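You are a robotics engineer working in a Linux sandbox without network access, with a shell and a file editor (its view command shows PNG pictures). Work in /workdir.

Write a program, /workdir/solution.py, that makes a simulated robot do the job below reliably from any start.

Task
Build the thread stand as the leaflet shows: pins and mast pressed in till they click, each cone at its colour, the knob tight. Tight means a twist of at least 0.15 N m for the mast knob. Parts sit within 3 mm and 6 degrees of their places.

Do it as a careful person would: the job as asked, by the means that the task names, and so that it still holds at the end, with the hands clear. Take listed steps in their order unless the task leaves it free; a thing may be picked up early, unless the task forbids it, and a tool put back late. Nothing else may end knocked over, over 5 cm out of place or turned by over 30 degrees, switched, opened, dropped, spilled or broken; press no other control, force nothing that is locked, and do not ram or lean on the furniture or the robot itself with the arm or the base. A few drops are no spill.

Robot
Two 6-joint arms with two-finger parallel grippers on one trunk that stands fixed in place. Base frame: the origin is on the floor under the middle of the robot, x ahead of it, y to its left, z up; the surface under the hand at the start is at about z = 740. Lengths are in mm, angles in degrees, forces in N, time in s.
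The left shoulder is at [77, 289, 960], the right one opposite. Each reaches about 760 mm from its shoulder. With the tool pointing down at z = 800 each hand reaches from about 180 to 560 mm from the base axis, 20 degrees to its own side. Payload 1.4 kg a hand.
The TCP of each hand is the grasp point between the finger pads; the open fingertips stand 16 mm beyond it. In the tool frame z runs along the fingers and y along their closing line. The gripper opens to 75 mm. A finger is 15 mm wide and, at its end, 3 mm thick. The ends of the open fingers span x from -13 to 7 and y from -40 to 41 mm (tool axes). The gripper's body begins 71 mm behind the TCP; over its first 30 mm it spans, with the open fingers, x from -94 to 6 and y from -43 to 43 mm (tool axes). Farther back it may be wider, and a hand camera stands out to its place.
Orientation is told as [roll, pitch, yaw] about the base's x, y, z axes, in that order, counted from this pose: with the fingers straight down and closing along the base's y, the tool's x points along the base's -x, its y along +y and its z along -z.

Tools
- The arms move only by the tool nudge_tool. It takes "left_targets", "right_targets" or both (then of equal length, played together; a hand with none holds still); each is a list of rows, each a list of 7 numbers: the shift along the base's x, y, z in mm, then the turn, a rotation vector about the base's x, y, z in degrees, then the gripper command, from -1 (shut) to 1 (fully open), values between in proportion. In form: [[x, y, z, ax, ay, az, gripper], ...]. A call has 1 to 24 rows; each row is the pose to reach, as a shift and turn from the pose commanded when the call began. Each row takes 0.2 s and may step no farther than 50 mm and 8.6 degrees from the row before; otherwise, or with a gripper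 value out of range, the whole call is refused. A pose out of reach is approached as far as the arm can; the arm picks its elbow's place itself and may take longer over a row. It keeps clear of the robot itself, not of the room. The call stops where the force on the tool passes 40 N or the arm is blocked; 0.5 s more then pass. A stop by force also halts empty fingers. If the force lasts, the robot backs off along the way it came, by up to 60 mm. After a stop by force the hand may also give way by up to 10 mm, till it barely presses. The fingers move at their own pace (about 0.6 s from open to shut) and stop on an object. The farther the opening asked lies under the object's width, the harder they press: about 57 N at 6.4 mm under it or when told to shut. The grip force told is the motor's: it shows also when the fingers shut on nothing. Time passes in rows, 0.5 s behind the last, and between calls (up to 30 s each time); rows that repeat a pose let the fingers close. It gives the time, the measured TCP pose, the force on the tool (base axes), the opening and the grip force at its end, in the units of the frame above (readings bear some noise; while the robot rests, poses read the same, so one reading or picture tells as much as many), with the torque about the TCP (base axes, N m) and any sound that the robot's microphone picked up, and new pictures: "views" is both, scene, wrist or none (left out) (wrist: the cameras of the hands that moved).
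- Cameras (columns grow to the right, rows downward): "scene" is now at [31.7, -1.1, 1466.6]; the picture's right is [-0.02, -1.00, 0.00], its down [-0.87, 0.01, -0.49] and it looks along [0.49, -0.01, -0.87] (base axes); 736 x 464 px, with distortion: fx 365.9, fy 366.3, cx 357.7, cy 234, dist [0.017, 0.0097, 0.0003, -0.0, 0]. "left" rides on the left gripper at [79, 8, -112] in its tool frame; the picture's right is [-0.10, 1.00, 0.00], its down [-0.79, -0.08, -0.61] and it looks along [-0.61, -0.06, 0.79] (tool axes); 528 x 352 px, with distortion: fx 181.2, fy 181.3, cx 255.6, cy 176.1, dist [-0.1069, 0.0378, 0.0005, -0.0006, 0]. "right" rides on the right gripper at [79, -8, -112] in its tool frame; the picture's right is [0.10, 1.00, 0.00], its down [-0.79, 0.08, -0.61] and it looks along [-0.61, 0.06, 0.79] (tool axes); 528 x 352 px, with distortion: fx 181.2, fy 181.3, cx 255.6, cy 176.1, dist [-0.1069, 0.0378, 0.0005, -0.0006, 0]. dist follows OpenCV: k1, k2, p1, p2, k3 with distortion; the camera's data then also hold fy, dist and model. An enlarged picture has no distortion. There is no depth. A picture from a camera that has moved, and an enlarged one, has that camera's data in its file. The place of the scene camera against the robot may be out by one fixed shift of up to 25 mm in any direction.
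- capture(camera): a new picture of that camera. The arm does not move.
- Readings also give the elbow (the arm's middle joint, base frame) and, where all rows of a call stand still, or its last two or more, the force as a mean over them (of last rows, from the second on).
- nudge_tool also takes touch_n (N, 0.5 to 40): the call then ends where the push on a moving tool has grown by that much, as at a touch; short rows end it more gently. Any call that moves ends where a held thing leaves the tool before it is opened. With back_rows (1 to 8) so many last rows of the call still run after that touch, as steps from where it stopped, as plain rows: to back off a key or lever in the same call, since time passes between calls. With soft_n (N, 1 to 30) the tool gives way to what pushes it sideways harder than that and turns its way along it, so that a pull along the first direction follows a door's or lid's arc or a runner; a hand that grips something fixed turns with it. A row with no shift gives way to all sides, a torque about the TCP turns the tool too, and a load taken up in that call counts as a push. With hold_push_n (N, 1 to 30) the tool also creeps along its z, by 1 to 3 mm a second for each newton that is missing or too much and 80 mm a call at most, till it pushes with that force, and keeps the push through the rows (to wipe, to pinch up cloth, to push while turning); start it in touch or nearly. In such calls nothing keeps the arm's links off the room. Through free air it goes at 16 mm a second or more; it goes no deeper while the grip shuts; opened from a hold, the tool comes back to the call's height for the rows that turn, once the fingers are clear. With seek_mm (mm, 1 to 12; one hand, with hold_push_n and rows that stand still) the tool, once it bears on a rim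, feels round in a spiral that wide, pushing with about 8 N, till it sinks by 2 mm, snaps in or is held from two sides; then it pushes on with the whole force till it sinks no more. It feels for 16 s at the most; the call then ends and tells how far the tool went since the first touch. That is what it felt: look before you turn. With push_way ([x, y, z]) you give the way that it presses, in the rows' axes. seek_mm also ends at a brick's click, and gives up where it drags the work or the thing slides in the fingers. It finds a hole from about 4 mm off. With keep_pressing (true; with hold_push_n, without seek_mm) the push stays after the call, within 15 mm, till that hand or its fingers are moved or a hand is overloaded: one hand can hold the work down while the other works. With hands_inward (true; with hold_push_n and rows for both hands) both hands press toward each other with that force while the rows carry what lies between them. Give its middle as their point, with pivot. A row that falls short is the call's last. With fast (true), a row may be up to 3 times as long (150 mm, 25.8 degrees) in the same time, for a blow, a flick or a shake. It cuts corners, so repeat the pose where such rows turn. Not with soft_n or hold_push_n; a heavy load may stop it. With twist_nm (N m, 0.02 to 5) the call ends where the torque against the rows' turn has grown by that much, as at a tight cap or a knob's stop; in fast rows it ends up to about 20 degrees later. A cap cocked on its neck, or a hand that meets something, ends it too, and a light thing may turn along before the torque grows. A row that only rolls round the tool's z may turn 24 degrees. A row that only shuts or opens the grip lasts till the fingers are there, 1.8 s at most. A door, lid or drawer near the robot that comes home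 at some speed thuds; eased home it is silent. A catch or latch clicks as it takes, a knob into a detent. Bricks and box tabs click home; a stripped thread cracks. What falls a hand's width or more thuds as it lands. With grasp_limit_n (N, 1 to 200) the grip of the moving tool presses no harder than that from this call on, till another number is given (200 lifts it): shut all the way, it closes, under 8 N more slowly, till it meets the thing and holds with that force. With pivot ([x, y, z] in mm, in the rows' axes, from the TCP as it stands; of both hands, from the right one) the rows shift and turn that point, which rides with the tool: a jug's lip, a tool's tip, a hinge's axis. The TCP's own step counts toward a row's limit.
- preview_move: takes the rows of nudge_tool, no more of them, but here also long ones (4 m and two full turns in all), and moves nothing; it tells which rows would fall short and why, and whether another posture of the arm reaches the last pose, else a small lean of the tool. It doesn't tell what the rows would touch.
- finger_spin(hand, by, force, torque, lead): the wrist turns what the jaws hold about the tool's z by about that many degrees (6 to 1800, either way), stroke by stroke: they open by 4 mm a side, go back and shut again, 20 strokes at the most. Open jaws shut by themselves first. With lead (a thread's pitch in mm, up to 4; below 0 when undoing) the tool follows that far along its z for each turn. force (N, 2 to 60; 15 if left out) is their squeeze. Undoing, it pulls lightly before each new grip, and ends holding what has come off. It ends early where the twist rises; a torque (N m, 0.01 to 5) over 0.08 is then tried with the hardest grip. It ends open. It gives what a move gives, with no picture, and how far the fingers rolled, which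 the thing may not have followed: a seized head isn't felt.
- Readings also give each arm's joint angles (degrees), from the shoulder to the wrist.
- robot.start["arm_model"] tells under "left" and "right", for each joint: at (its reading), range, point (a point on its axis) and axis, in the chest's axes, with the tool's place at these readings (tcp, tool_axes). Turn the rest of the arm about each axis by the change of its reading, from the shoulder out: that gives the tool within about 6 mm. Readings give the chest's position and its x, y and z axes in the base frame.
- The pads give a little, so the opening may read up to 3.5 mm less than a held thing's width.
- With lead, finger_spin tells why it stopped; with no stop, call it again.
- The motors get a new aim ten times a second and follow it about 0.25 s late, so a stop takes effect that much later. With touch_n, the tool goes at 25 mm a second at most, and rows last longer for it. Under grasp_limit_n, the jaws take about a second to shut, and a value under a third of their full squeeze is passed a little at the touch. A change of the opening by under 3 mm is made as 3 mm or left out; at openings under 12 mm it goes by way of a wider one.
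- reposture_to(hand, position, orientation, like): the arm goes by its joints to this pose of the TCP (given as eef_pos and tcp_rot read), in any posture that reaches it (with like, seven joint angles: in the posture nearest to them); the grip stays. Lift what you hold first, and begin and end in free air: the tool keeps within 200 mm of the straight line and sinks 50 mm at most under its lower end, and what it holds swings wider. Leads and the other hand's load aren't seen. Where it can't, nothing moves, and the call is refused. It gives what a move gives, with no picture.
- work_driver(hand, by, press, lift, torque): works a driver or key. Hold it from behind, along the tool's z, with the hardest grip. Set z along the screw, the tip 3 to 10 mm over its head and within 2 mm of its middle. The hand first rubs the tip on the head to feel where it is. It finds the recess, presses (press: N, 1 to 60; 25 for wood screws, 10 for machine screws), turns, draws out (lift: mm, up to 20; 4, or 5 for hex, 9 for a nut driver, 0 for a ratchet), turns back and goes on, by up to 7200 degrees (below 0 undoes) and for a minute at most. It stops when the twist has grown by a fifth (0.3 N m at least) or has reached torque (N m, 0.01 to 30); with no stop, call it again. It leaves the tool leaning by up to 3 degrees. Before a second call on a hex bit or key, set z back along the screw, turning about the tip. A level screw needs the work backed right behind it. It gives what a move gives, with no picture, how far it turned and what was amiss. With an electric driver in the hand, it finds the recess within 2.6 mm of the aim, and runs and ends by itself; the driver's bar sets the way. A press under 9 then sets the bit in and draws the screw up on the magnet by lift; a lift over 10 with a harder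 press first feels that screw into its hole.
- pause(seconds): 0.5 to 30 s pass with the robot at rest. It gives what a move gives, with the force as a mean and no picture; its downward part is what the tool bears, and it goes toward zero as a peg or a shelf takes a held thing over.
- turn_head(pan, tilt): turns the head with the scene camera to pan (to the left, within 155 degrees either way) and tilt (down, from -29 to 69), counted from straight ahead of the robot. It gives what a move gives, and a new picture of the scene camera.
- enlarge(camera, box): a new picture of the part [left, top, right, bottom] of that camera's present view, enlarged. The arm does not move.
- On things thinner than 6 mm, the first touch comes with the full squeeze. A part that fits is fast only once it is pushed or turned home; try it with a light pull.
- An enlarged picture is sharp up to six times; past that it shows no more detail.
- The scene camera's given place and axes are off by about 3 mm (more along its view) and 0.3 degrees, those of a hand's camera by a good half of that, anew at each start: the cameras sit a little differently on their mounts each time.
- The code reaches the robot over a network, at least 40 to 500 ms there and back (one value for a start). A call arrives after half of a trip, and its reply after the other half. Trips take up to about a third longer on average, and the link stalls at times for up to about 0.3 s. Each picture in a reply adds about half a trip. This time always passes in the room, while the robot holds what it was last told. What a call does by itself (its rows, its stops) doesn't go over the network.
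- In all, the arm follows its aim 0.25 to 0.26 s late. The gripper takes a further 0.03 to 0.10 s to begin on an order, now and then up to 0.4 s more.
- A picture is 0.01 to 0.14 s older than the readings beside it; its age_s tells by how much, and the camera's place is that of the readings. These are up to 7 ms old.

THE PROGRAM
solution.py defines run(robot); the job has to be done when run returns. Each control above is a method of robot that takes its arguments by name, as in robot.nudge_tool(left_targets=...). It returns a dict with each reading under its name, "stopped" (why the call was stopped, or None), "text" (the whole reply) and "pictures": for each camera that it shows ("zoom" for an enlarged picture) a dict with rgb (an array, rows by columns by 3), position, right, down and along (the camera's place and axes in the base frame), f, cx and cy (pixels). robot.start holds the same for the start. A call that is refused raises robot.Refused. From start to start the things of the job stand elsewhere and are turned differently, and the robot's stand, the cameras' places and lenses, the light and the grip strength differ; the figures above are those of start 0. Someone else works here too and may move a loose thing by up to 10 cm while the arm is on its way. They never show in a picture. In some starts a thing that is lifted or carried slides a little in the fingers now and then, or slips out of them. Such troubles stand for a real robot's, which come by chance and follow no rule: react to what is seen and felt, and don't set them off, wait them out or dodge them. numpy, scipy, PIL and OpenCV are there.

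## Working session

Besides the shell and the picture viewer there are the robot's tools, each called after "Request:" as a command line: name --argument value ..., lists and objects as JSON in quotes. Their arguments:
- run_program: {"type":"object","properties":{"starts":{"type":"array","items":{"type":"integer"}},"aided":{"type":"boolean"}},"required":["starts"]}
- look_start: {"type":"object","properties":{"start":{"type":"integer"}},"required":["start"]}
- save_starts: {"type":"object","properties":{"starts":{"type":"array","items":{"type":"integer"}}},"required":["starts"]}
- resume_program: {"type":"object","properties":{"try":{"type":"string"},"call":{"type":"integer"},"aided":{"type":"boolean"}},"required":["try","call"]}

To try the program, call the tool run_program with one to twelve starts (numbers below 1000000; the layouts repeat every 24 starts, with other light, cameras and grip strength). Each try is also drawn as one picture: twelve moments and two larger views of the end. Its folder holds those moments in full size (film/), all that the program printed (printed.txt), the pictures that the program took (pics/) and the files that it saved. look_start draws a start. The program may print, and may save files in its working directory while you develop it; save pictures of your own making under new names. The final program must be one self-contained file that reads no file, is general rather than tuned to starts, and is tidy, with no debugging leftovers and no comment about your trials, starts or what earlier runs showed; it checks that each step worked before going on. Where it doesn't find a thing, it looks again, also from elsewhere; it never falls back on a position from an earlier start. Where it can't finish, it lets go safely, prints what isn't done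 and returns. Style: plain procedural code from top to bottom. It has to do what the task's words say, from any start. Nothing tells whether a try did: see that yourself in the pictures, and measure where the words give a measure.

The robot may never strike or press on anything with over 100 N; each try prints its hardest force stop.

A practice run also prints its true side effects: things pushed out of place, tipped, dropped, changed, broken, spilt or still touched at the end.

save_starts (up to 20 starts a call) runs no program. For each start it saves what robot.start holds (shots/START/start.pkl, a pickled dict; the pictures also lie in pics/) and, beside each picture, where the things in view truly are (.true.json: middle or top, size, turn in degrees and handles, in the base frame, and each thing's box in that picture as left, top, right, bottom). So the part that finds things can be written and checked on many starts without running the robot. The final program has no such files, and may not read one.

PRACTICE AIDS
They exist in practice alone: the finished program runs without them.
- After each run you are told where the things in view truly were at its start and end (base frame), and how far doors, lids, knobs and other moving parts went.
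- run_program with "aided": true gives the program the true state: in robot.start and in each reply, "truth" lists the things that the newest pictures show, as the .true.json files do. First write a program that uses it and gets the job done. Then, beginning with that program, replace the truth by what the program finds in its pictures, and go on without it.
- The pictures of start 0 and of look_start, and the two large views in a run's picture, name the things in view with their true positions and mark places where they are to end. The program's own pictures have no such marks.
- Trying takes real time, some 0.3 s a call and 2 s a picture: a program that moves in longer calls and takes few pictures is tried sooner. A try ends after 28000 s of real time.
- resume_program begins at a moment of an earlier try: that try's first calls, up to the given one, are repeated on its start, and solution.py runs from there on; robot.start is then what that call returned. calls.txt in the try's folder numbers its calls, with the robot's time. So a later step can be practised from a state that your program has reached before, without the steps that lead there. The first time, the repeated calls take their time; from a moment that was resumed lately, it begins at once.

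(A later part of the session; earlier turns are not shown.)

```bash
cd /workdir/dev; cat src/50_base.py src/60_parts.py
```

```text
# ---------------------------------------------------------------- the base, and the hands' true places

COLOURS = {'yellow': (.85, .68, .12), 'green': (.2, .58, .28), 'red': (.75, .13, .13), 'blue': (.13, .3, .72)}
CREAM = np.array([.88, .84, .68])


def base_edges(colours=None):
    """The edges of the base and of the mat under it, from the top of the mast's hole."""
    edges = [box_edges(-55, 36, -158, 158, 0, 7, -GREY), box_edges(-5.3, 5.3, -7.3, 7.3, 0, 4, GREY),
             box_edges(-244.3, 104, -374, 374, MAT - DECK, 14, (.7, .3, 0))]
    for k, y in enumerate(PIN_HOLES):
        step = unit(CREAM - COLOURS[colours[k]]) * .6 if colours else (0, 0, 0)
        edges += [box_edges(-50.1, -33.1, y - 17, y + 17, .45, 5, step), ring_edge(np.array([0, y, 0]), 4.3, 8, GREY)]
    return np.vstack(edges)


def on_base(x=0., y=0., z=0.):
    return compose(S['base'], (np.array([x, y, z]), EYE3))


def plan_view(view, height, x_range, y_range, scale):
    """The view laid flat on a level: rows run along x, columns along y."""
    x, y = np.meshgrid(np.arange(*x_range, scale), np.arange(*y_range, scale), indexing='ij')
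    pixels = project(view, np.stack([x, y, 0 * x + height], -1)).astype(np.float32)
    return cv2.remap(view['image'], pixels[..., 0], pixels[..., 1], cv2.INTER_LINEAR)


def spot_base(view):
    """The rough pose of the base: a long pale board on a dark ground."""
    flat = plan_view(view, DECK, (150, 850), (-550, 550), 3.) @ GREY.astype(np.float32)
    x, y = np.meshgrid(np.arange(-40, 41) * 3., np.arange(-70, 71) * 3., indexing='ij')
    best = (-1, None)
    for yaw in np.arange(-24, 25, 3):
        u, v, _ = np.moveaxis(np.stack([x, y, 0 * x], -1) @ about_z(yaw), -1, 0)
        pattern = ((u > -58) & (u < 36) & (np.abs(v) < 158)).astype(np.float32)
        for hole in PIN_HOLES:
            pattern[(u > -50) & (u < -33) & (np.abs(v - hole) < 17)] = .5
        mask = ((u > -100) & (u < 80) & (np.abs(v) < 195)).astype(np.float32)
        match = np.nan_to_num(cv2.matchTemplate(flat, pattern, cv2.TM_CCOEFF_NORMED, mask=mask), posinf=0)
        _, score, _, (column, row) = cv2.minMaxLoc(match)
        if score > best[0]:
            best = (score, (np.array([150 + 3. * (row + 40), -550 + 3. * (column + 70), DECK]), about_z(yaw)))
    return best[1] if best[0] > .55 else None


def fit_base(views, spread, reaches, colours=None):
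    """Fits the base's place and turn, and the head camera's height and lean."""
    model, base, error = base_edges(colours), S['base'], S['head_error']
    shown = [model[in_view(view, placed(model, base)[:, :3])] for view in views]

    def outcome(x):
        return (base[0] + [x[0], x[1], 0], about_z(x[2]) @ base[1]), error + [0, 0, x[3], x[4], x[5], 0]

    def scenes(x):
        pose, head = outcome(x)
        return [(view, placed(edges, pose), displaced(camera_pose(view), head)) for view, edges in zip(views, shown)]

    x, _, share, _ = fit_edges(scenes, np.diag(np.square(spread)), reaches)
    S['base'], S['head_error'] = outcome(x)
    for view in views:
        view['pose'] = displaced(camera_pose(view), S['head_error'])
    return share


def colour_at(view, point):
    u, v = np.round(project(view, point)).astype(int)
    return view['image'][max(v - 2, 0):v + 3, max(u - 2, 0):u + 3].reshape(-1, 3).mean(0)


def read_labels(view):
    """The colour of the label before each pin hole."""
    seen = [unit(colour_at(view, on_base(-41.5, y)[0])) for y in PIN_HOLES]
    return max(itertools.permutations(COLOURS),
               key=lambda order: sum(colour @ unit(np.array(COLOURS[name])) for colour, name in zip(seen, order)))


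def find_base():
    for pan, tilt in ((-3, 57), (-3, 48), (15, 57), (-20, 57)):
        S['head'] = S['robot'].turn_head(pan=pan, tilt=tilt)['pictures']['scene']
        S['head_error'] = np.zeros(6)
        view = enlarged('scene')
        S['base'] = spot_base(view)
        if S['base'] is None:
            continue
        fit_base([view], (10, 10, 3, 15, .1, .1), (7, 5, 4, 3, 2, 2))
        near = close_up('scene', [on_base(x, y)[0] for x in (-60, 40) for y in (-160, 160)], 15)
        S['labels'] = read_labels(near)
        if fit_base([near, view], (5, 5, 1, 8, .25, .25), (6, 4, 3, 2, 1.5), S['labels']) > .6:
            S['marks'] = placed(base_edges(S['labels']), S['base'])
            S['fixed'] += [dict(kind='mat', pose=on_base(-70, 0, TABLE - DECK))]
            S['fixed'] += [dict(kind=kind, pose=on_base(-9.5, 0, MAT - DECK)) for kind in ('cleats', 'base')]
            return
    raise Trouble('the base is not to be seen')


def find_mount(hand, views):
    """Finds where a hand's camera truly sits, by the open fingers in one more picture added to the views."""
    arm = S[hand]
    picture = send(hand, [arm['command']], views='wrist')['pictures'][hand]
    told = compose(inverse(reading(hand)), camera_pose(picture))
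    gap = np.array([0, opening(hand) / 2, 0])
    edges = np.vstack([line_edge((start + gap) * side, (end + gap) * side, (0, out * side[1], 0), 1.5, GREY)
                       for start, end, out in FINGER_OUTLINE for side in ((1, 1, 1), (1, -1, 1))])
    views.append(close_up(hand, placed(edges, tool(hand))[:, :3], 8))
    shift, _, share, _ = fit_edges(lambda x: [(view, edges, shifted(told, x)) for view in views],
                                   2.25 * EYE3, (12, 9, 6, 4, 2.5, 1.5))
    note('say', 'mount', hand, told[0], shift, share)  #DEV
    arm['mount'] = shifted(told, shift * (share > .5))


def rough_turn(view, edges, limit):
    """The turn of a hand camera, by up to limit, that lays the edges best on its picture."""
    soft = cv2.GaussianBlur(view['image'], (0, 0), 2)
    across, down = cv2.Sobel(soft, -1, 1, 0) / 8, cv2.Sobel(soft, -1, 0, 1) / 8
    corner = np.array(soft.shape[1::-1]) - 1
    swings = np.linspace(-limit, limit, 7 + 2 * int(.6 * limit))
    best = (-np.inf, None)
    for angles in itertools.product(swings, swings, np.linspace(-.4, .4, 5) * limit):
        step = np.r_[0, 0, 0, view['pose'][1] @ angles]
        pixels, normals = edge_normals(view, edges, displaced(view['pose'], step))
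        inside = ((pixels > 0) & (pixels < corner)).all(1)
        u, v = np.round(pixels[inside]).astype(int).T
        slopes = across[v, u] * normals[inside, :1] + down[v, u] * normals[inside, 1:]
        score = np.tanh((slopes * edges[inside, 9:]).sum(1) / .03).sum()
        if score > best[0]:
            best = (score, step)
    return best[1]


def marks_in(view):
    """The edges of the mat, the base and the steel parts that are fast in it, as far as a view shows them."""
    marks = [S['marks'][visible(view, S['marks'])]]
    for thing in S['parts']:
        if thing['kind'] in STEEL and thing['done']:
            edges = placed(outline(thing, view['pose'][0], 4.), thing['pose'])
            marks.append(edges[visible(view, edges, [thing])])
    return np.vstack(marks)


def fit_camera(view, pose, prior):
    """Fits the pose of a hand camera to the marks; returns its step, the information on it and the share that fits."""
    spread, start, reaches, needed = np.sqrt(np.trace(prior[3:, 3:])), np.zeros(6), (4, 2.5, 1.5), 25
    view['pose'] = pose
    if spread > 1:
        rough = S['marks'][in_view(view, S['marks'][:, :3])][::2] if spread > 3 else marks_in(view)
        start = rough_turn(view, rough, min(3 * spread, 15))
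        reaches, needed = (10, 8, 6, 4, 3, 2, 1.5), 120 if spread > 3 else 40
    view['pose'] = displaced(pose, start)
    edges = marks_in(view)
    step, told, share, count = fit_edges(lambda x: [(view, edges, displaced(pose, x))], prior, reaches, start)
    note('locate', view, edges, spread, step, share, count)  #DEV
    return step, told, share * (count >= needed)


def locate(hand, loaded=False):
    """Corrects a hand's errors by the marks in its camera's picture; returns the view.

    Where the marks are not near where they should be, or under a load, it allows for the arm's slack.
    """
    arm, read = S[hand], reading(hand)
    view = enlarged(hand)
    if arm['checked_at'] is not None:
        gone = difference(read, arm['checked_at'])
        keep = np.r_[np.ones(15), np.full(6, .9 * np.exp(-length(gone[:3]) / 120 - length(gone[3:]) / 25))]
        arm['errors'] = arm['errors'] * keep
        arm['doubt'] = arm['doubt'] * np.outer(keep, keep) + np.diag((1 - keep ** 2) * ERROR_SPREAD ** 2)
    arm['checked_at'] = read
    pose = compose(tool(hand), arm['mount'])
    _, slope = jacobian(lambda e: difference(compose(true_of(hand, read, e), arm['mount']), pose),
                        arm['errors'], .01)
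    errors, best = arm['errors'], .5
    for doubt in (arm['doubt'], arm['doubt'] + np.diag(SLACK ** 2))[loaded:]:
        prior = slope @ doubt @ slope.T
        step, told, share = fit_camera(view, pose, prior)
        if share > best + .05:
            best, gain = share, doubt @ slope.T @ np.linalg.inv(prior)
            arm['errors'] = errors + gain @ step
            arm['doubt'] = doubt - gain @ (prior - np.linalg.inv(np.linalg.inv(prior) + told)) @ gain.T
        if share > .85:
            break
    view.update(pose=compose(tool(hand), arm['mount']), located=best > .5)
    note('located', view)  #DEV
    return view


def head_view(points, margin):
    """A close-up of the head camera, lined up with the marks of the base in it."""
    view = close_up('scene', points, margin)
    edges = S['marks'][visible(view, S['marks'])]
    shift, _, share, count = fit_edges(lambda x: [(view, edges, shifted(view['pose'], x))], np.diag([.5, .5, .01]), (4, 2.5, 1.5))
    note('say', 'head', shift, share, count)  #DEV
    view['pose'] = shifted(view['pose'], shift * (share > .6))
    return view

# ---------------------------------------------------------------- finding the parts

# Hue, saturation and brightness, each from .. to, where the mat counts as a grey of .25.
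TINTS = {
    'yellow': ((38, 62, .68, 1, .15, 9), (42, 62, .45, 1, .15, 9)), 'green': ((90, 150, .24, 1, .1, 9),),
    'red': ((-18, 13, .4, 1, .12, 9),), 'blue': ((200, 240, .24, 1, .12, 9),),
    'knob': ((12, 33, .66, 1, .22, 9), (8, 24, .8, 1, .1, 9), (12, 38, .66, 1, .6, 9),
             (12, 33, .6, 1, .6, 9), (12, 29, .5, 1, .4, 9)),
    'bar': ((138, 195, .11, .5, .1, 9),), 'disc': ((-40, 320, 0, .17, .37, .72),),
    'holder': ((-40, 320, 0, .27, .31, 9),), 'pin': ((-40, 320, 0, .62, .08, .75),),
    'mast': ((-40, 320, 0, .62, .08, .75),), 'rack': ((26, 46, .3, .75, .16, 9),),
    'block': ((26, 46, .3, .75, .16, 9),), 'leaflet': ((-40, 320, 0, .22, .42, 9),),
}

# The ways in which a thing can rest, as turns from upright.
STANDING, HEADSTAND = (0, 0, 0), (180, 0, 0)
RESTS = {
    'pin': (STANDING, (0, 90, 0)), 'disc': (STANDING,), 'holder': (STANDING, (0, 98.2, 0), HEADSTAND),
    'cone': (STANDING, (0, 95.3, 0)), 'mast': (STANDING, (0, 90, 0), (69.28, 69.28, 69.28)), 'bar': (STANDING,),
    'knob': (STANDING, (0, 90, 0), HEADSTAND), 'rack': (STANDING,), 'block': (STANDING,),
    'leaflet': ((0, 30, 0),),
}
STEEL = ('pin', 'mast')
FIXTURES = ('leaflet', 'rack', 'block')
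PEDESTAL, SOCKET = 8., 12.
PIN_TOP = DECK - SOCKET + height_of('pin')
FAIR = .42  # the least share of a thing's outline that lies on edges where it truly is
SURE = .68  # the least score of a sure find


def tint_of(thing):
    return thing.get('colour', thing['kind'])


def on_mat(points, margin=0.):
    x, y, _ = np.moveaxis((points - S['base'][0]) @ S['base'][1], -1, 0)
    return (np.abs(x + 70.15) < 174.15 - margin) & (np.abs(y) < 374 - margin)


def ground(points, width=0.):
    """The height of what a thing of that half width would rest on at points: the base, the mat or the table."""
    x, y, _ = np.moveaxis((points - S['base'][0]) @ S['base'][1], -1, 0)
    on_deck = (np.abs(x + 9.5) < 45.5) & (np.abs(y) < 158)
    return np.where(on_deck, DECK, np.where(on_mat(points, -width), MAT, TABLE))


def fixture(kind):
    return next(thing for thing in S['fixed'] if thing['kind'] == kind)


def resting_pose(kind, axes, spot):
    """The pose of a thing with its middle over a spot and its lowest point as high as that."""
    middle = axes[:, 2] * height_of(kind) / 2
    return spot - [middle[0], middle[1], (hull_points(kind) @ axes[2]).min()], axes


def is_upright(thing):
    return thing['pose'][1][2, 2] > .9


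def sample(image, view, points):
    pixels = project(view, points).astype(np.float32).reshape(-1, points.shape[-2], 2)
    values = [cv2.remap(image, pixels[k:k + 30000], None, cv2.INTER_LINEAR) for k in range(0, len(pixels), 30000)]
    return np.concatenate(values).reshape(points.shape[:-1] + image.shape[2:])


def balance(view):
    """Takes the mat's colour as this camera's grey."""
    spots = np.array([on_base(x, y, MAT - DECK)[0] for x in range(-230, 100, 15) for y in range(-360, 361, 15)])
    spots = spots[in_view(view, spots)]
    spots = spots[~hidden(view, spots)]
    if len(spots) > 60:
        S['grey'][view['camera']] = np.median(sample(view['image'], view, spots), 0)


def tint_map(view, tint):
    if 'hsv' not in view:
        view['even'] = (view['image'] * .25 / S['grey'][view['camera']]).astype(np.float32)
        view['hsv'] = cv2.cvtColor(view['even'], cv2.COLOR_RGB2HSV)
        view['hsv'][..., 0] = (view['hsv'][..., 0] + 40) % 360 - 40
    masks = [cv2.inRange(view['hsv'], np.float32(limits[::2]), np.float32(limits[1::2])) for limits in TINTS[tint]]
    return (np.max(masks, 0) > 0).astype(np.float32)


def silhouette(thing, eye, count):
    """Points round a thing as it shows from a place, the way out of it at each, and which lie on a cone's card."""
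    points = hull_of(thing)
    sight = unit(middle_of(thing) - eye)
    local = (points - eye) @ swing(-UP, sight)
    flat = -1000 * local[:, :2] / local[:, 2:]
    ring = cv2.convexHull(flat.astype(np.float32), returnPoints=False).ravel()
    ring = np.r_[ring, ring[0]]
    way = np.r_[0, np.cumsum(np.linalg.norm(np.diff(flat[ring], axis=0), axis=1))]
    at = np.interp((np.arange(count) + .5) / count * way[-1], way, np.arange(len(ring)))
    start, end = points[ring[at.astype(int)]], points[ring[at.astype(int) + 1]]
    rim = start + (at % 1)[:, None] * (end - start)
    out = np.cross(end - start, sight)
    out *= (np.sign(((rim - middle_of(thing)) * out).sum(1)) / np.linalg.norm(out, axis=1))[:, None]
    heights = (rim - thing['pose'][0]) @ thing['pose'][1][:, 2]
    return rim, out, (thing['kind'] == 'cone') & ((heights < 3) | (heights > 76))


def likeness(view, tinted, kind, rim, out, card, step):
    """How well each point of a silhouette fits: the thing's tint inside, and something else outside."""
    inner, outer = sample(tinted, view, rim - 1.3 * step * out), sample(tinted, view, rim + step * out)
    change = sample(view['even'], view, rim - step * out) - sample(view['even'], view, rim + step * out)
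    edge = np.minimum(np.linalg.norm(change, axis=-1) / .12, 1)
    if kind in STEEL:
        return inner * edge
    return np.where(card, edge * (1 - outer) * inner.mean(-1, keepdims=True) ** .5,
                    inner * (.2 + .5 * edge + .3 * (1 - outer)))


def ends_agree(view, thing):
    """Whether the end that a cone or the knob shows looks as it should: that tells which way it stands."""
    eye = (view['pose'][0] - thing['pose'][0]) @ thing['pose'][1]
    top, height = eye[2] > 0, height_of(thing['kind'])

    def ring(image, z, radius):
        return sample(image, view, placed(ring_edge(z * UP, radius, 12), thing['pose'])[:, :3]).mean()

    if thing['kind'] not in ('cone', 'knob') or abs(unit(eye)[2]) < .25:
        return 1.
    if thing['kind'] == 'knob':
        return float(top == (ring(view['image'], height * top, 1) > .75 * ring(view['image'], height * top, 5.5)))
    tinted = tint_map(view, tint_of(thing))
    shares = (ring(tinted, 75, 14), 1 - ring(tinted, height, 3)) if top else (1 - ring(tinted, 0, 18), 1 - ring(tinted, 0, 7))
    return float(np.minimum(1.6 * np.array(shares), 1).mean())


def evidence(view, thing):
    """How well a view bears a thing's pose out, from 0 to 1; None where too little of it shows."""
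    rim, out, card = silhouette(thing, view['pose'][0], 60)
    keep = in_view(view, rim, 3)
    keep[keep] = ~hidden(view, rim[keep] - 1.5 * out[keep], [thing])
    if keep.sum() < 16:
        return None
    step = max(1.2, 1.3 * length(middle_of(thing) - view['pose'][0]) / view['f'])
    tinted = tint_map(view, tint_of(thing))
    return float(likeness(view, tinted, thing['kind'], rim[keep], out[keep], card[keep], step).mean())


def fit_thing(thing, views, spread, reach, frame=None, plays=()):
    """Fits a thing's pose to views; plays are the covariances of the cameras' places, if these are not exact.

    The spread is that of its place and turn, in the room's axes or in a frame; reach is that of the search in mm.
    Returns the pose and the share of its outline that lies on edges.
    """
    kind, pose = thing['kind'], thing['pose']
    (middle, axes), axis = frame or (middle_of(thing), EYE3), pose[1][:, 2]
    scale = min(length(middle_of(thing) - view['pose'][0]) / view['f'] for view in views)

    def outcome(x):
        angles = axes @ x[3:6]
        turned = turn(angles - (angles @ axis) * axis * is_round(kind))
        return middle + axes @ x[:3] + turned @ (pose[0] - middle), turned @ pose[1]

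    def scenes(x):
        shifts = np.r_[x[6:], 0, 0, 0].reshape(-1, 3)
        return [(view, placed(edges, outcome(x)), shifted(view['pose'], shift))
                for view, edges, shift in zip(views, models, shifts)]

    prior = block_diag(np.diag(np.square(spread)), *plays)
    x, share = None, 0.
    for reaches in (np.geomspace(max(reach / scale, 2.5), 2.5, 5), (2.5, 1.5)):
        now = thing if x is None else dict(thing, pose=outcome(x))
        models = [outline(now, view['pose'][0], max(1.5, 2 * scale, size_of(kind) / 20)) for view in views]
        models = [edges[visible(view, placed(edges, now['pose']), [thing])] for view, edges in zip(views, models)]
        x, _, share, _ = fit_edges(scenes, prior, reaches, x)
    return outcome(x), share


def contrasts(view, points, across):
    """How plainly a view shows an edge at points, from 0 to 1; middling where it does not show them."""
    inner, outer = sample(view['image'], view, points - across), sample(view['image'], view, points + across)
    contrast = np.linalg.norm(inner - outer, axis=-1) / (.04 + .1 * np.linalg.norm(inner + outer, axis=-1))
    shown = in_view(view, points) & (sample(view['blocked'], view, points) == 0)
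    return np.where(shown, np.minimum(contrast, 1), .4)


def edge_scores(view, thing, slides):
    """How well a thing's outline lies on edges of a view, for each of many shifts."""
    edges = placed(outline(thing, view['pose'][0], max(2.5, size_of(thing['kind']) / 15)), thing['pose'])
    across = edge_normals(view, edges)[1] @ view['pose'][1][:, :2].T
    return contrasts(view, edges[:, :3] + slides[:, None], across).mean(1)


def foot_score(view, thing):
    """How plainly a view shows a pin or the mast to end at its foot and not above it, from 0 to 1."""
    rim, out, _ = silhouette(thing, view['pose'][0], 240)
    axis = thing['pose'][1][:, 2]
    foot = out @ axis < .75 * (out @ axis).min()
    if not in_view(view, rim[foot]).all() or thing['pose'][0][2] < ground(thing['pose'][0]):
        return 0.
    if hidden(view, rim[foot], [thing]).mean() > .5:
        return .85
    heights = np.r_[0, np.arange(5, 18, 1.5)]
    steps = np.median(contrasts(view, rim[foot] + heights[:, None, None] * axis, out[foot]), 1)
    return min(2.5 * steps[0], 1.) * min(1.5 - steps[1:].max(), 1.)


def refit(thing, views, plays, starts, slides, spread, frame=None):
    """Fits a thing that may be well off its pose, from the best of some starts with all of the slides.

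    Takes the fit on as its pose if enough of its outline lies on edges of the first view; returns that share.
    A pin or mast in a hand, whose frame is then given, has to show its foot, as its long sides fit anywhere.
    """
    before, hull = thing['pose'], hull_of(thing)

    def drawback(poses):
        moved = hull_points(thing['kind'])[::3] @ poses[1].T + poses[0][..., None, :] - hull[::3]
        moved = np.linalg.norm(moved, axis=-1).mean(-1)
        return .1 * np.tanh(moved / 5) + .003 * moved

    def credit(pose):
        return foot_score(views[0], dict(thing, pose=pose)) if frame and thing['kind'] in STEEL else 1.

    trials = []
    for start in starts:
        scores = sum(weight * edge_scores(view, dict(thing, pose=start), slides) for view, weight in zip(views, (.75, .25)))
        scores = scores * credit(start) - drawback(shifted(start, slides))
        for _ in slides[:3]:
            best = slides[scores.argmax()]
            trials.append((scores.max(), shifted(start, best)))
            scores[np.linalg.norm(slides - best, axis=1) < 3.5] = -1
    fits = []
    for thing['pose'] in [before] + [pose for _, pose in sorted(trials, key=lambda trial: -trial[0])[:5]]:
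        fits.append(fit_thing(thing, views, spread, 2.5, frame, plays))
    note('refit', fits, before, [credit(fit[0]) for fit in fits])  #DEV
    thing['pose'] = max(fits, key=lambda fit: fit[1] * credit(fit[0]) - drawback(fit[0]))[0]
    share = fit_thing(thing, views[:1], (.4, .4, .4, .2, .2, .2), 0, None, plays[:1])[1] * credit(thing['pose'])
    if share < FAIR:
        thing['pose'] = before
    return share


def resting_spread(thing, shift):
    turns = not (is_round(thing['kind']) and abs(thing['pose'][1][2, 2]) > .9)
    return np.array([shift, shift, .2, .3, .3, 60 * shift / size_of(thing['kind']) if turns else .1])


def unexplained(view, thing):
    """Marks the pixels that show neither the leaflet nor one of the other parts."""
    mask = np.ones(view['rgb'].shape[:2], np.float32)
    for known in standing_things([thing]):
        if known['kind'] in (*HOLDS, 'leaflet') and in_view(view, hull_of(known), -200).all():
            cv2.fillConvexPoly(mask, cv2.convexHull(project(view, hull_of(known)).round().astype(np.int32)), 0)
    return mask


def resting_axes(kind, rest):
    if kind == 'leaflet':
        yaws = np.arange(-24, 25, 2.)
    elif kind in FIXTURES or (kind != 'bar' and rest in (STANDING, HEADSTAND)):
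        yaws = [0.]
    else:
        yaws = np.arange(0, 180 if kind == 'bar' else 360, min(250 / size_of(kind), 15))
    return [S['base'][1] @ about_z(yaw) @ turn(rest) for yaw in yaws]


def sockets(kind):
    """Where the foot of a pin or of the mast can be while it stands: in its holder or in the base."""
    stand = fixture('rack' if kind == 'pin' else 'block')['pose']
    spots = [on_base(0, y, z)[0] for y in (PIN_HOLES if kind == 'pin' else (0,)) for z in (-SOCKET, 5 - SOCKET)]
    if stand is not None:
        spots += [stand[0] + y * stand[1][:, 1] for y in (np.arange(-75, 76) if kind == 'pin' else (0,))]
    return np.array(spots)


def candidates(view, thing, rests, lift):
    """The likeliest poses of a thing in a view, best first and well apart."""
    kind, eye = thing['kind'], view['pose'][0]
    pace = 7. if kind == 'leaflet' else 2.5
    free = unexplained(view, thing)
    tinted = tint_map(view, tint_of(thing)) * free
    blur = 1.2 * pace * view['f'] / length(S['base'][0] - eye)
    near = cv2.GaussianBlur(tinted, (0, 0), blur) + .2 * cv2.GaussianBlur(1 - free, (0, 0), blur)
    if kind in STEEL:
        detail = np.abs(view['even'] - cv2.GaussianBlur(view['even'], (0, 0), blur)).sum(2)
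        near *= cv2.GaussianBlur(detail, (0, 0), blur) > .03
    x, y = np.meshgrid(np.arange(-340, 300, pace), np.arange(-560, 560, pace))
    grid = np.stack([x.ravel(), y.ravel(), 0 * x.ravel()], 1) @ S['base'][1].T + S['base'][0]
    found = []
    for rest in rests:
        overhang = 0. if rest in (STANDING, HEADSTAND) else .8 * SHAPES[kind][0][3]
        grid[:, 2] = TABLE if kind == 'leaflet' else ground(grid, overhang) + lift * on_mat(grid)
        spots = grid[grid[:, 2] == MAT] if kind in ('rack', 'block') else grid
        if kind in STEEL and rest == STANDING:
            spots = sockets(kind)
        else:
            middle = middle_of(dict(kind=kind, pose=resting_pose(kind, turn(rest), np.zeros(3))))
            spots = spots[sample(near, view, (spots + middle)[:, None])[:, 0] > .25]
        spots = spots[in_view(view, spots + [0, 0, 10])]
        cells = spots[:, 0] // 110 * 100 + spots[:, 1] // 110
        for cell in np.unique(cells):
            here = spots[cells == cell]
            for axes in resting_axes(kind, rest):
                rim, out, card = silhouette(dict(kind=kind, pose=resting_pose(kind, axes, here.mean(0))), eye, 36)
                rims = rim + (here - here.mean(0))[:, None]
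                shown = sample(free, view, rims - pace * out)
                scores = (likeness(view, tinted, kind, rims, out, card, .8 * pace) * shown).sum(1) / (.7 * shown + .3).sum(1)
                for _ in range(3 if kind == 'pin' else 1):
                    best = scores.argmax()
                    found.append((scores[best], rest, resting_pose(kind, axes, here[best])))
                    scores[np.linalg.norm(here - here[best], axis=1) < 20] = 0
    chosen = []
    for score, rest, pose in sorted(found, key=lambda entry: -entry[0]):
        if score > .3 and not any(rest == r and length(pose[0] - p[0]) < 15 for r, p in chosen):
            chosen.append((rest, pose))
    return [pose for _, pose in chosen[:6]]


def perches(view, thing):
    """The likeliest poses of a cone that hangs askew on one of the pins."""
    poses = []
    for y, yaw, tilt, depth in itertools.product(PIN_HOLES, range(0, 360, 20), (15, 27, 39), (20, 30, 42)):
        axes = about_z(yaw) @ turn([0, tilt, 0])
        poses.append((on_base(0, y, PIN_TOP - DECK)[0] - axes @ [-tilt / 3, 0, depth], axes))
    return sorted(poses, key=lambda pose: -(evidence(view, dict(thing, pose=pose)) or 0))[:3]


def score_fit(view, thing, spread, reach):
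    """Fits a thing to a view; returns how sure the find is, from 0 to about 1, and the share that lies on edges."""
    thing['pose'], share = fit_thing(thing, [view], spread, reach)
    seen = evidence(view, thing) or 0
    if seen and thing['kind'] not in STEEL:
        seen = max(seen, share - .25)
    return seen + .4 * (share - .8) - .4 * (1 - ends_agree(view, thing)), share


def search(view, thing, rests, lift):
    """Looks for a thing all over a view; returns how sure the find is.

    A part that fits badly as it would rest on a level may lean on the edge of something.
    """
    kind, best = thing['kind'], (0., None)
    for thing['pose'] in candidates(view, thing, rests, lift):
        fixed = kind in FIXTURES or (kind in STEEL and is_upright(thing))
        play = 8. if kind == 'leaflet' else .6 if kind in STEEL and fixed else 3.
        score, share = score_fit(view, thing, resting_spread(thing, play), 1.4 * play + 1)
        found = [(score, thing['pose'])]
        if not fixed and .3 < score and share < .55:
            level = thing['pose']
            for step in ((0, 0, 0, 0, 0, 0), *(np.r_[0, 0, 4, way * np.cross(UP, level[1][:, 2])] for way in (-7, 7))):
                thing['pose'] = displaced(level, np.array(step, float))
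                found.append((score_fit(view, thing, (3, 3, 3, 6, 6, 6), 6.)[0] - .08, thing['pose']))
        note('candidate', thing, found, share)  #DEV
        best = max([best] + [entry for entry in found if entry[0] > .5], key=lambda entry: entry[0])
    for thing['pose'] in perches(view, thing) if kind == 'cone' and thing['handled'] and best[0] < SURE else ():
        score = [score_fit(view, thing, (5, 5, 5, 8, 8, 8), reach)[0] - .08 for reach in (12, 7, 3)][-1]
        note('say', 'perch', score, thing['pose'][0] - S['base'][0], thing['pose'][1][:, 2])  #DEV
        best = max(best, (score * (score > .5), thing['pose']), key=lambda entry: entry[0])
    thing['pose'] = best[1]
    return best[0]
```

```bash
cd /workdir/dev; cat src/85_survey.py src/88_knob.py src/90_job.py
```

```text
# ---------------------------------------------------------------- keeping track of the parts

def find(view, thing, first=False):
    """Searches a view for a thing; steel parts are likelier to stand than to lie."""
    kind = thing['kind']
    lift = PEDESTAL if kind in ('disc', 'bar') and not thing['handled'] else 0.
    score = search(view, thing, (STANDING,), lift) if kind in STEEL else 0.
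    if score < SURE and not (first and kind in STEEL):
        standing = thing['pose']
        lying = search(view, thing, RESTS[kind][kind in STEEL:], lift)
        thing['pose'], score = (thing['pose'], lying) if lying >= score else (standing, score)
    note('found', thing, view, score)  #DEV
    return score


def inspect(thing):
    """Checks a thing's pose in a close-up of the head camera, and makes it exact.

    A part that was felt to go home counts as there unless it shows elsewhere.
    """
    view = close_up('scene', hull_of(thing), 40)
    steady = thing['kind'] in STEEL and is_upright(thing)
    before = thing['pose']  #DEV
    score, share = score_fit(view, thing, np.ones(6) if steady else resting_spread(thing, 2.), 3.5)
    note('say', 'inspect', tint_of(thing), score, share, difference(thing['pose'], before), thing['home'])  #DEV
    note('view', 'inspect', view, [thing])  #DEV
    if thing['home']:
        score = max(score, share + .15, .6)
    if score < SURE:
        pose, again = thing['pose'], find(view, thing)
        if again < score + .1:
            thing['pose'] = pose
        else:
            score, thing['home'] = again, thing['home'] and length(thing['pose'][0] - pose[0]) < 6
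    thing.update(exact=True, score=score, seen=None)
    if score < .5:
        thing['pose'] = None


def survey(kind):
    """Brings the poses of all loose things up to date, and those of one kind of part exactly."""
    for hand in HANDS:
        park(hand)
    view = close_up('scene', [on_base(x, y, -20)[0] for x in (-300, 230) for y in (-480, 480)], 0)
    balance(view)
    loose = [thing for thing in S['fixed'] + S['parts'] if thing['kind'] in RESTS and not thing['done']]
    for thing in loose:
        if thing['kind'] == kind and thing['pose'] is not None and not thing['exact']:
            inspect(thing)
        if thing['pose'] is not None and thing['seen'] and (evidence(view, thing) or 0) < .7 * thing['seen'] - .05:
            note('say', 'lost', tint_of(thing), thing['seen'], evidence(view, thing))  #DEV
            thing['pose'] = None
    for thing in loose:
        if thing['pose'] is None:
            score = find(enlarged('scene') if thing['kind'] == 'leaflet' else view, thing, thing['kind'] != kind)
            thing.update(score=score, exact=False)
            if thing['kind'] == kind and thing['pose'] is not None:
                inspect(thing)
    for thing in loose:
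        thing['seen'] = thing['pose'] and evidence(view, thing)
    note('view', 'survey', view, loose)  #DEV


def lookout(hand, spot):
    """A pose from which a hand's camera sees a spot well clear of the fingers."""
    eye, axes = S[hand]['mount']
    ray = unit(axes @ [0, -.5, 1])
    poses = []
    for tilt, height in itertools.product(range(-15, 41, 5), (990, 1030, 1070)):
        turned = leaning(heading(spot - shoulder(hand)), tilt)
        sight = turned @ ray
        poses.append((spot + sight * (height - spot[2]) / sight[2] - turned @ eye, turned))
    return within_reach(hand, max(poses, key=lambda pose: min(reach_margin(hand, pose), 25) + 30 * -(pose[1] @ ray)[2]))


def hunt(thing):
    """Looks for a thing with the hand cameras, first where something like it was seen or where it left the hand."""
    spots = [on_base(x, y, MAT - DECK)[0] for y in (-130, -390, 130, 390) for x in (110, -50, -200)]
    if thing['last_seen'] is not None:
        spots.sort(key=lambda spot: length(spot - thing['last_seen']))
    if thing['pose'] is not None:
        spots.insert(0, middle_of(thing))
    for spot in spots:
        hand = min(HANDS, key=lambda side: length(spot - shoulder(side)))
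        park(other(hand))
        travel(hand, lookout(hand, spot))
        locate(hand)
        if find(close_up(hand, spot, 110), thing) > .52:
            view = close_up(hand, hull_of(thing), 40)
            found = find(view, thing) > .6
            note('view', 'hunt', view, [thing])  #DEV
            if found:
                thing.update(score=1., exact=True, seen=None)
                return
    thing['pose'] = None


# ---------------------------------------------------------------- the guide bar and the knob

KNOB_SEAT, KNOB_THREAD, KNOB_WIDTH = 156.3, 5.5, 25.
KNOB_CLEAR = 45.  # the opening at which the fingers pass round the knob
TIGHT = .3  # N m, twice what is asked


def part(kind):
    return next(thing for thing in S['parts'] if thing['kind'] == kind)


def bar_seat():
    return on_base(0, 0, KNOB_SEAT - height_of('bar'))


def bar_turn():
    """How far the head camera sees the guide bar turned from its place, as the play on the mast allows."""
    bar, (place, axes) = part('bar'), bar_seat()
    view = close_up('scene', hull_of(bar), 30)
    starts = [(place, about_z(yaw) @ axes) for yaw in range(-12, 13, 2)]
    share = refit(bar, [view], (), starts, np.zeros((1, 3)), (1, 1, .2, .3, .3, 1.5))
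    yaw = wrapped(heading(bar['pose'][1][:, 0]) - heading(axes[:, 0]), 180)
    note('say', 'bar turn', yaw, share, bar['pose'][0] - place)  #DEV
    note('view', 'bar', view, [bar])  #DEV
    if share < FAIR:
        raise Trouble('the guide bar is not in its place')
    return yaw


def straighten_bar(limit):
    """If the guide bar is turned by more than a limit, pushes its nearer end in line."""
    yaw = bar_turn()
    if abs(yaw) < limit:
        return
    spot, ahead = on_base(-9, 110 * np.sign(yaw), KNOB_SEAT - 5)[0], S['base'][1][:, 0]
    ways = []
    for hand, swerve, tilt in itertools.product(HANDS, range(-40, 41, 10), (30, 40, 50)):
        axes = leaning(heading(ahead) + swerve, tilt)
        poses = [(spot - axes @ [-9, 0, 16] - back * ahead + up * UP, axes) for back, up in ((30, 35), (30, 0), (0, 0))]
        ways.append((min(reach_margin(hand, stacked(poses)).min(), 25) - abs(swerve) / 4 - tilt / 5, hand, poses))
    _, hand, (above, behind, pushed) = max(ways, key=lambda way: way[0])
    S[hand]['grip'] = grip_for(2)
    travel(hand, above)
    locate(hand)
    settle(hand, behind, 1.5)
    locate(hand)
    move(hand, pushed, shift=3., rest=2)
    note('state', hand, 'pushed the bar', pushed)  #DEV
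    move(hand, behind, above, shift=10.)
    park(hand)
    bar_turn()  #DEV


def longest_stroke():
    """The hand that can best turn the seated knob, and the tool's poses along a clockwise stroke.

    A tilted hand has the lowest corner of its pads at the foot of the knob's rim, so that they bear on all of it.
    """
    turns = np.array([about_z(yaw) for yaw in range(360, -360, -6)])
    seats = (np.tile(on_base(0, 0, KNOB_SEAT)[0], (len(turns), 1)), turns)
    best = (-np.inf, None, None)
    for hand, tilt in itertools.product(HANDS, range(0, 46, 5)):
        axes = leaning(0, tilt)
        poses = compose(seats, ([-7 * np.cos(np.radians(2 * tilt)), 0, 6.5] - axes @ [5, 0, 16], axes))
        free = np.minimum(reach_margin(hand, poses), reach_margin(hand, raised(poses, 30))) > 10
        if free.any():
            points, radii = arm_points(hand, (poses[0][free], poses[1][free]), np.full(free.sum(), KNOB_CLEAR))
            free[free] = gaps(points, radii, S['fixed'], 20.) > 15
        first, last = max(np.flatnonzero(np.diff(np.r_[0, free, 0])).reshape(-1, 2), key=np.ptp, default=(0, 0))
        spare = max(0, last - first - 26) // 2
        first, last = first + spare, last - spare
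        if 6 * (last - first) - tilt > best[0] and last - first > 4:
            best = (6 * (last - first) - tilt, hand, [(poses[0][k], poses[1][k]) for k in range(first, last)])
    if best[1] is None:
        raise Trouble('no hand can turn the knob')
    return best[1:]


def nearest_of(hand, stroke):
    return int(np.argmin([length(difference(tool(hand), pose)[3:]) for pose in stroke]))


def go_over_knob(hand, stroke, height):
    """Brings the open hand over the knob, and learns its errors at both ends of a stroke."""
    S[hand]['grip'] = grip_for(KNOB_CLEAR)
    for end in (stroke[-1], stroke[0]):
        travel(hand, raised(end, height + 28))
        locate(hand)


def leave_knob(hand):
    set_opening(hand, KNOB_CLEAR, grasp_limit_n=200)
    lift(hand, 30, 10.)
    park(hand)


def grip_knob(hand, stroke, force):
    """Goes back over the knob to the start of a stroke and shuts the fingers; returns whether they hold the knob."""
    for _ in range(2):
        set_opening(hand, KNOB_CLEAR)
        move(hand, *[raised(pose, 18) for pose in stroke[nearest_of(hand, stroke)::-1]], shift=12., rest=2)
        locate(hand)
        settle(hand, raised(stroke[0], 15), 2.)
        left, touched = lower(hand, stroke[0])
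        if left < 5:
            settle(hand, raised(stroke[0], left + 1.5) if touched else stroke[0], 1.2)
            set_opening(hand, 0, grasp_limit_n=force)
            note('state', hand, 'shut', stroke[0])  #DEV
            if abs(opening(hand) - KNOB_WIDTH) < 4:
                return True
    return False


def twist(hand):
    return S['reading'][hand + '_ft_torque'][2]


def tighten(hand, stroke, friction):
    """Grips the knob anew and turns it on in small steps; returns whether it came tight within that stroke."""
    for pose in rows_to(stroke[0], stroke[-1], angle=3.1) if grip_knob(hand, stroke, 45) else ():
        drive(hand, [joints_for(hand, pose)[0]])
        note('state', hand, f'tighten {friction}', pose)  #DEV
        if twist(hand) - friction > TIGHT or abs(opening(hand) - KNOB_WIDTH) > 4:
            return abs(opening(hand) - KNOB_WIDTH) <= 4
    return False


def screw(height):
    """Screws the knob down from a height, stroke by stroke; returns whether it came tight in two grips running.

    The poses of a stroke lie 6 degrees apart, and the thread's pitch is 1 mm.
    """
    hand, seated = longest_stroke()
    go_over_knob(hand, seated, height)
    frictions, tight = [], False
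    for _ in range(int(60 * (height + 2) / (len(seated) - 1)) + 4):
        stroke = [raised(pose, max(height, 0) - k / 40) for k, pose in enumerate(seated)]
        if not grip_knob(hand, stroke, 30):
            break
        stopped = move(hand, *stroke[1:], twist_nm=.2)
        height -= nearest_of(hand, stroke) / 60
        note('state', hand, f'stroke {height:.1f}', stroke[nearest_of(hand, stroke)])  #DEV
        friction = max(np.median(frictions or [.1]), 0)
        if stopped or height < -1.2 or (height < 1 and twist(hand) - friction > .15):
            tight = tighten(hand, stroke[:6], friction) and tighten(hand, stroke[:5], friction)
        elif height > 1:
            frictions.append(twist(hand))
        if tight:
            break
    leave_knob(hand)
    return tight


def slacken():
    """Undoes the seated knob by part of a turn, which frees the guide bar."""
    hand, seated = longest_stroke()
    stroke = seated[:13][::-1]
    go_over_knob(hand, stroke, 0.)
    if grip_knob(hand, stroke, 60):
        move(hand, *stroke[1:])
        note('state', hand, 'slackened', stroke[-1])  #DEV
    leave_knob(hand)


def knob_height():
    """How far above its seat the head camera sees the knob; None if it is not on the mast."""
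    knob, view = part('knob'), close_up('scene', on_base(0, 0, KNOB_SEAT + 12)[0], 50)
    best = (.5, None)
    for height in (0, 2, 4, 6):
        knob['pose'] = on_base(0, 0, KNOB_SEAT + height)
        score, _ = score_fit(view, knob, (.3, 1, 2, .3, .3, .1), 2.5)
        if score > best[0]:
            best = (score, knob['pose'][0][2] - DECK - KNOB_SEAT)
    note('say', 'knob height', *best)  #DEV
    knob['pose'] = None if best[1] is None else on_base(0, 0, KNOB_SEAT + best[1])
    return best[1]


# ---------------------------------------------------------------- the job

def is_known(thing):
    return thing['pose'] is not None and (thing['score'] > SURE or thing['home'])


def is_astray(thing):
    """Whether a thing is not seen since it left the hand, or is seen just where the hand's camera has missed it."""
    if not is_known(thing):
        return thing['handled']
    return thing['missed_at'] is not None and length(middle_of(thing) - thing['missed_at']) < 12


def is_at(thing, goal):
    """Whether a thing is at a goal: pins and mast count only once they have clicked.

    Only a cone has so much play on its pin that it can sit badly; it is set down anew unless it is well centred.
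    """
    if not is_known(thing) or not is_upright(thing) or (thing['kind'] in STEEL and not thing['home']):
        return False
    miss = thing['pose'][0] - goal[0]
    limit = {'cone': 2.3 + .15 * thing['placings'], 'bar': 3.5, 'knob': 3.5}.get(thing['kind'], 8)
    return length(miss[:2]) < limit and abs(miss[2]) < 7


def choose(parts, goals):
    """The cheapest next move; strays on the base go first, and goals that are listed first are preferred."""
    strays = [thing for thing in parts if ground(middle_of(thing)) == DECK]
    best, limit = None, np.inf
    for group in (strays, parts):
        for rank, (colour, goal) in enumerate(goals):
            for thing in sorted(group, key=lambda thing: not is_upright(thing)):
                if thing.get('colour') == colour and (colour or rank == 0 or best is None):
                    step = plan(thing, goal, limit - 1.5 * rank)
                    if step is not None:
                        best, limit = step, step['cost'] + 1.5 * rank
        if best is not None:
            break
    return best


def assemble(kind, goals):
    """Brings parts of a kind to their goals, each of which is a colour (or None) and a pose."""
    for thing in S['parts']:
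        if thing['kind'] == kind and thing['done']:
            thing.update(done=False, exact=False, seen=None)
    for _ in range(5 * len(goals) + 8):
        survey(kind)
        parts = [thing for thing in S['parts'] if thing['kind'] == kind]
        for thing, (colour, goal) in itertools.product(parts, goals):
            if not thing['done'] and thing.get('colour') == colour and is_at(thing, goal):
                note('say', 'DONE', tint_of(thing), thing['pose'][0] - goal[0])  #DEV
                thing.update(done=True, pose=goal)
                goals = [entry for entry in goals if entry[1] is not goal]
        if not goals:
            return
        parts = [thing for thing in parts if not thing['done']]
        astray = [thing for thing in parts if is_astray(thing) and not thing['hunts']]
        step = None if astray else choose([thing for thing in parts if is_known(thing)], goals)
        if step is None:
            thing = min(astray or parts, key=lambda thing: (is_known(thing), thing['hunts']))
            thing['hunts'] += 1
            if thing['hunts'] > 2:
                raise Trouble(f'a {kind} is out of reach' if is_known(thing) else f'a {kind} is not to be found')
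            note('say', 'HUNT', tint_of(thing))  #DEV
            hunt(thing)
            continue
        note('plan', step)  #DEV
        try:
            take(step)
            put(step)
        except (Trouble, S['robot'].Refused) as trouble:
            note('say', 'TROUBLE', trouble)  #DEV
            recover(step)
        step['thing'].update(exact=False, seen=None, hunts=0)
    raise Trouble(f'a {kind} is not in its place')


def begin(robot):
    S.clear()
    S.update(robot=robot, reading=robot.start, fixed=[], parts=[], grey={}, heard='')
    S['robot'] = Spy(robot)  #DEV
    start_arms()
    body = [dict(kind='chest', pose=((shoulder('left') + shoulder('right')) / 2 - [32, 0, 180], EYE3))]
    body += [dict(kind='shoulder', pose=(shoulder(hand) - 100 * UP, EYE3)) for hand in HANDS]
    S['fixed'] += body
    for hand in HANDS:
        place, axes = tool(hand)
        move(hand, (np.r_[place[0] - 20, place[1], 1005], axes))
        park(hand)
    find_base()
    S['fixed'] += [dict(kind=kind) for kind in FIXTURES]
    S['parts'] = [dict(kind='cone', colour=colour) for colour in COLOURS]
    S['parts'] += [dict(kind=kind) for kind in ['knob', 'bar'] + ['disc'] * 4 + ['mast'] + ['pin'] * 4 + ['holder'] * 4]
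    for thing in S['fixed'][-3:] + S['parts']:
        thing.update(pose=None, exact=False, seen=None, score=0., last_seen=None, missed_at=None,
                     handled=False, home=False, done=False, failures=[], hunts=0, placings=0)
    survey(None)
    S['fixed'] += [dict(kind='pedestal', pose=raised(thing['pose'], -PEDESTAL))
                   for thing in S['parts'] if thing['kind'] == 'disc' and thing['pose'] is not None]
    for hand in HANDS:
        calibrate(hand)
    for piece in body:
        piece['pose'] = shifted(piece['pose'], np.mean([S[hand]['errors'][6:9] for hand in HANDS], 0))


def fasten_knob():
    """Sets the knob on the mast and screws it tight over a guide bar that is in line."""
    height = None
    for _ in range(5):
        if height is None:
            assemble('knob', [(None, on_base(0, 0, KNOB_SEAT + KNOB_THREAD))])
            height = KNOB_THREAD
        straighten_bar(2.5)
        tight = screw(height)
        height = knob_height()
        if height is not None and height < 2:
            if abs(bar_turn()) > 4.5:
                slacken()
            elif tight:
                return
    raise Trouble('the knob does not come tight over a straight guide bar')


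def check_cones():
    """Looks once more at the cones, which cover the other parts."""
    for thing in S['parts']:
        if thing['kind'] == 'cone':
            place = thing['pose'][0]
            inspect(thing)
            if not is_known(thing) or not is_upright(thing) or length(thing['pose'][0] - place) > 3:
                raise Trouble(f'the {thing["colour"]} cone is no longer in its place')


def run(robot):
    left = ['pins', 'felt discs', 'holders', 'cones', 'mast', 'guide bar', 'knob', 'last check']
    try:
        begin(robot)
        holes = [on_base(0, y) for y in PIN_HOLES]
        felts = [raised(hole, height_of('disc')) for hole in holes]
        cones = list(zip(S['labels'], felts))[::-1]
        for kind, goals in (('pin', [(None, raised(hole, -SOCKET)) for hole in holes]),
                            ('disc', [(None, hole) for hole in holes[::-1]]),
                            ('holder', [(None, felt) for felt in felts]),
                            ('cone', cones),
                            ('mast', [(None, on_base(0, 0, -SOCKET))]),
                            ('bar', [(None, bar_seat())])):
            if kind in ('mast', 'bar'):
                assemble('cone', cones)  # A cone that has moved can be set right only before the bar is on.
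            assemble(kind, goals)
            left.pop(0)
        fasten_knob()
        left.pop(0)
        check_cones()
        print('The thread stand is built.')
    except (Trouble, robot.Refused) as trouble:
        for hand in HANDS:
            with contextlib.suppress(Trouble, robot.Refused):
                if S[hand]['holds'] is not None:
                    let_go(hand)
                park(hand)
        print(f'Stopped: {trouble}. Not done: {", ".join(left)}.')
        note('say', 'STOPPED', trouble, left)  #DEV
```

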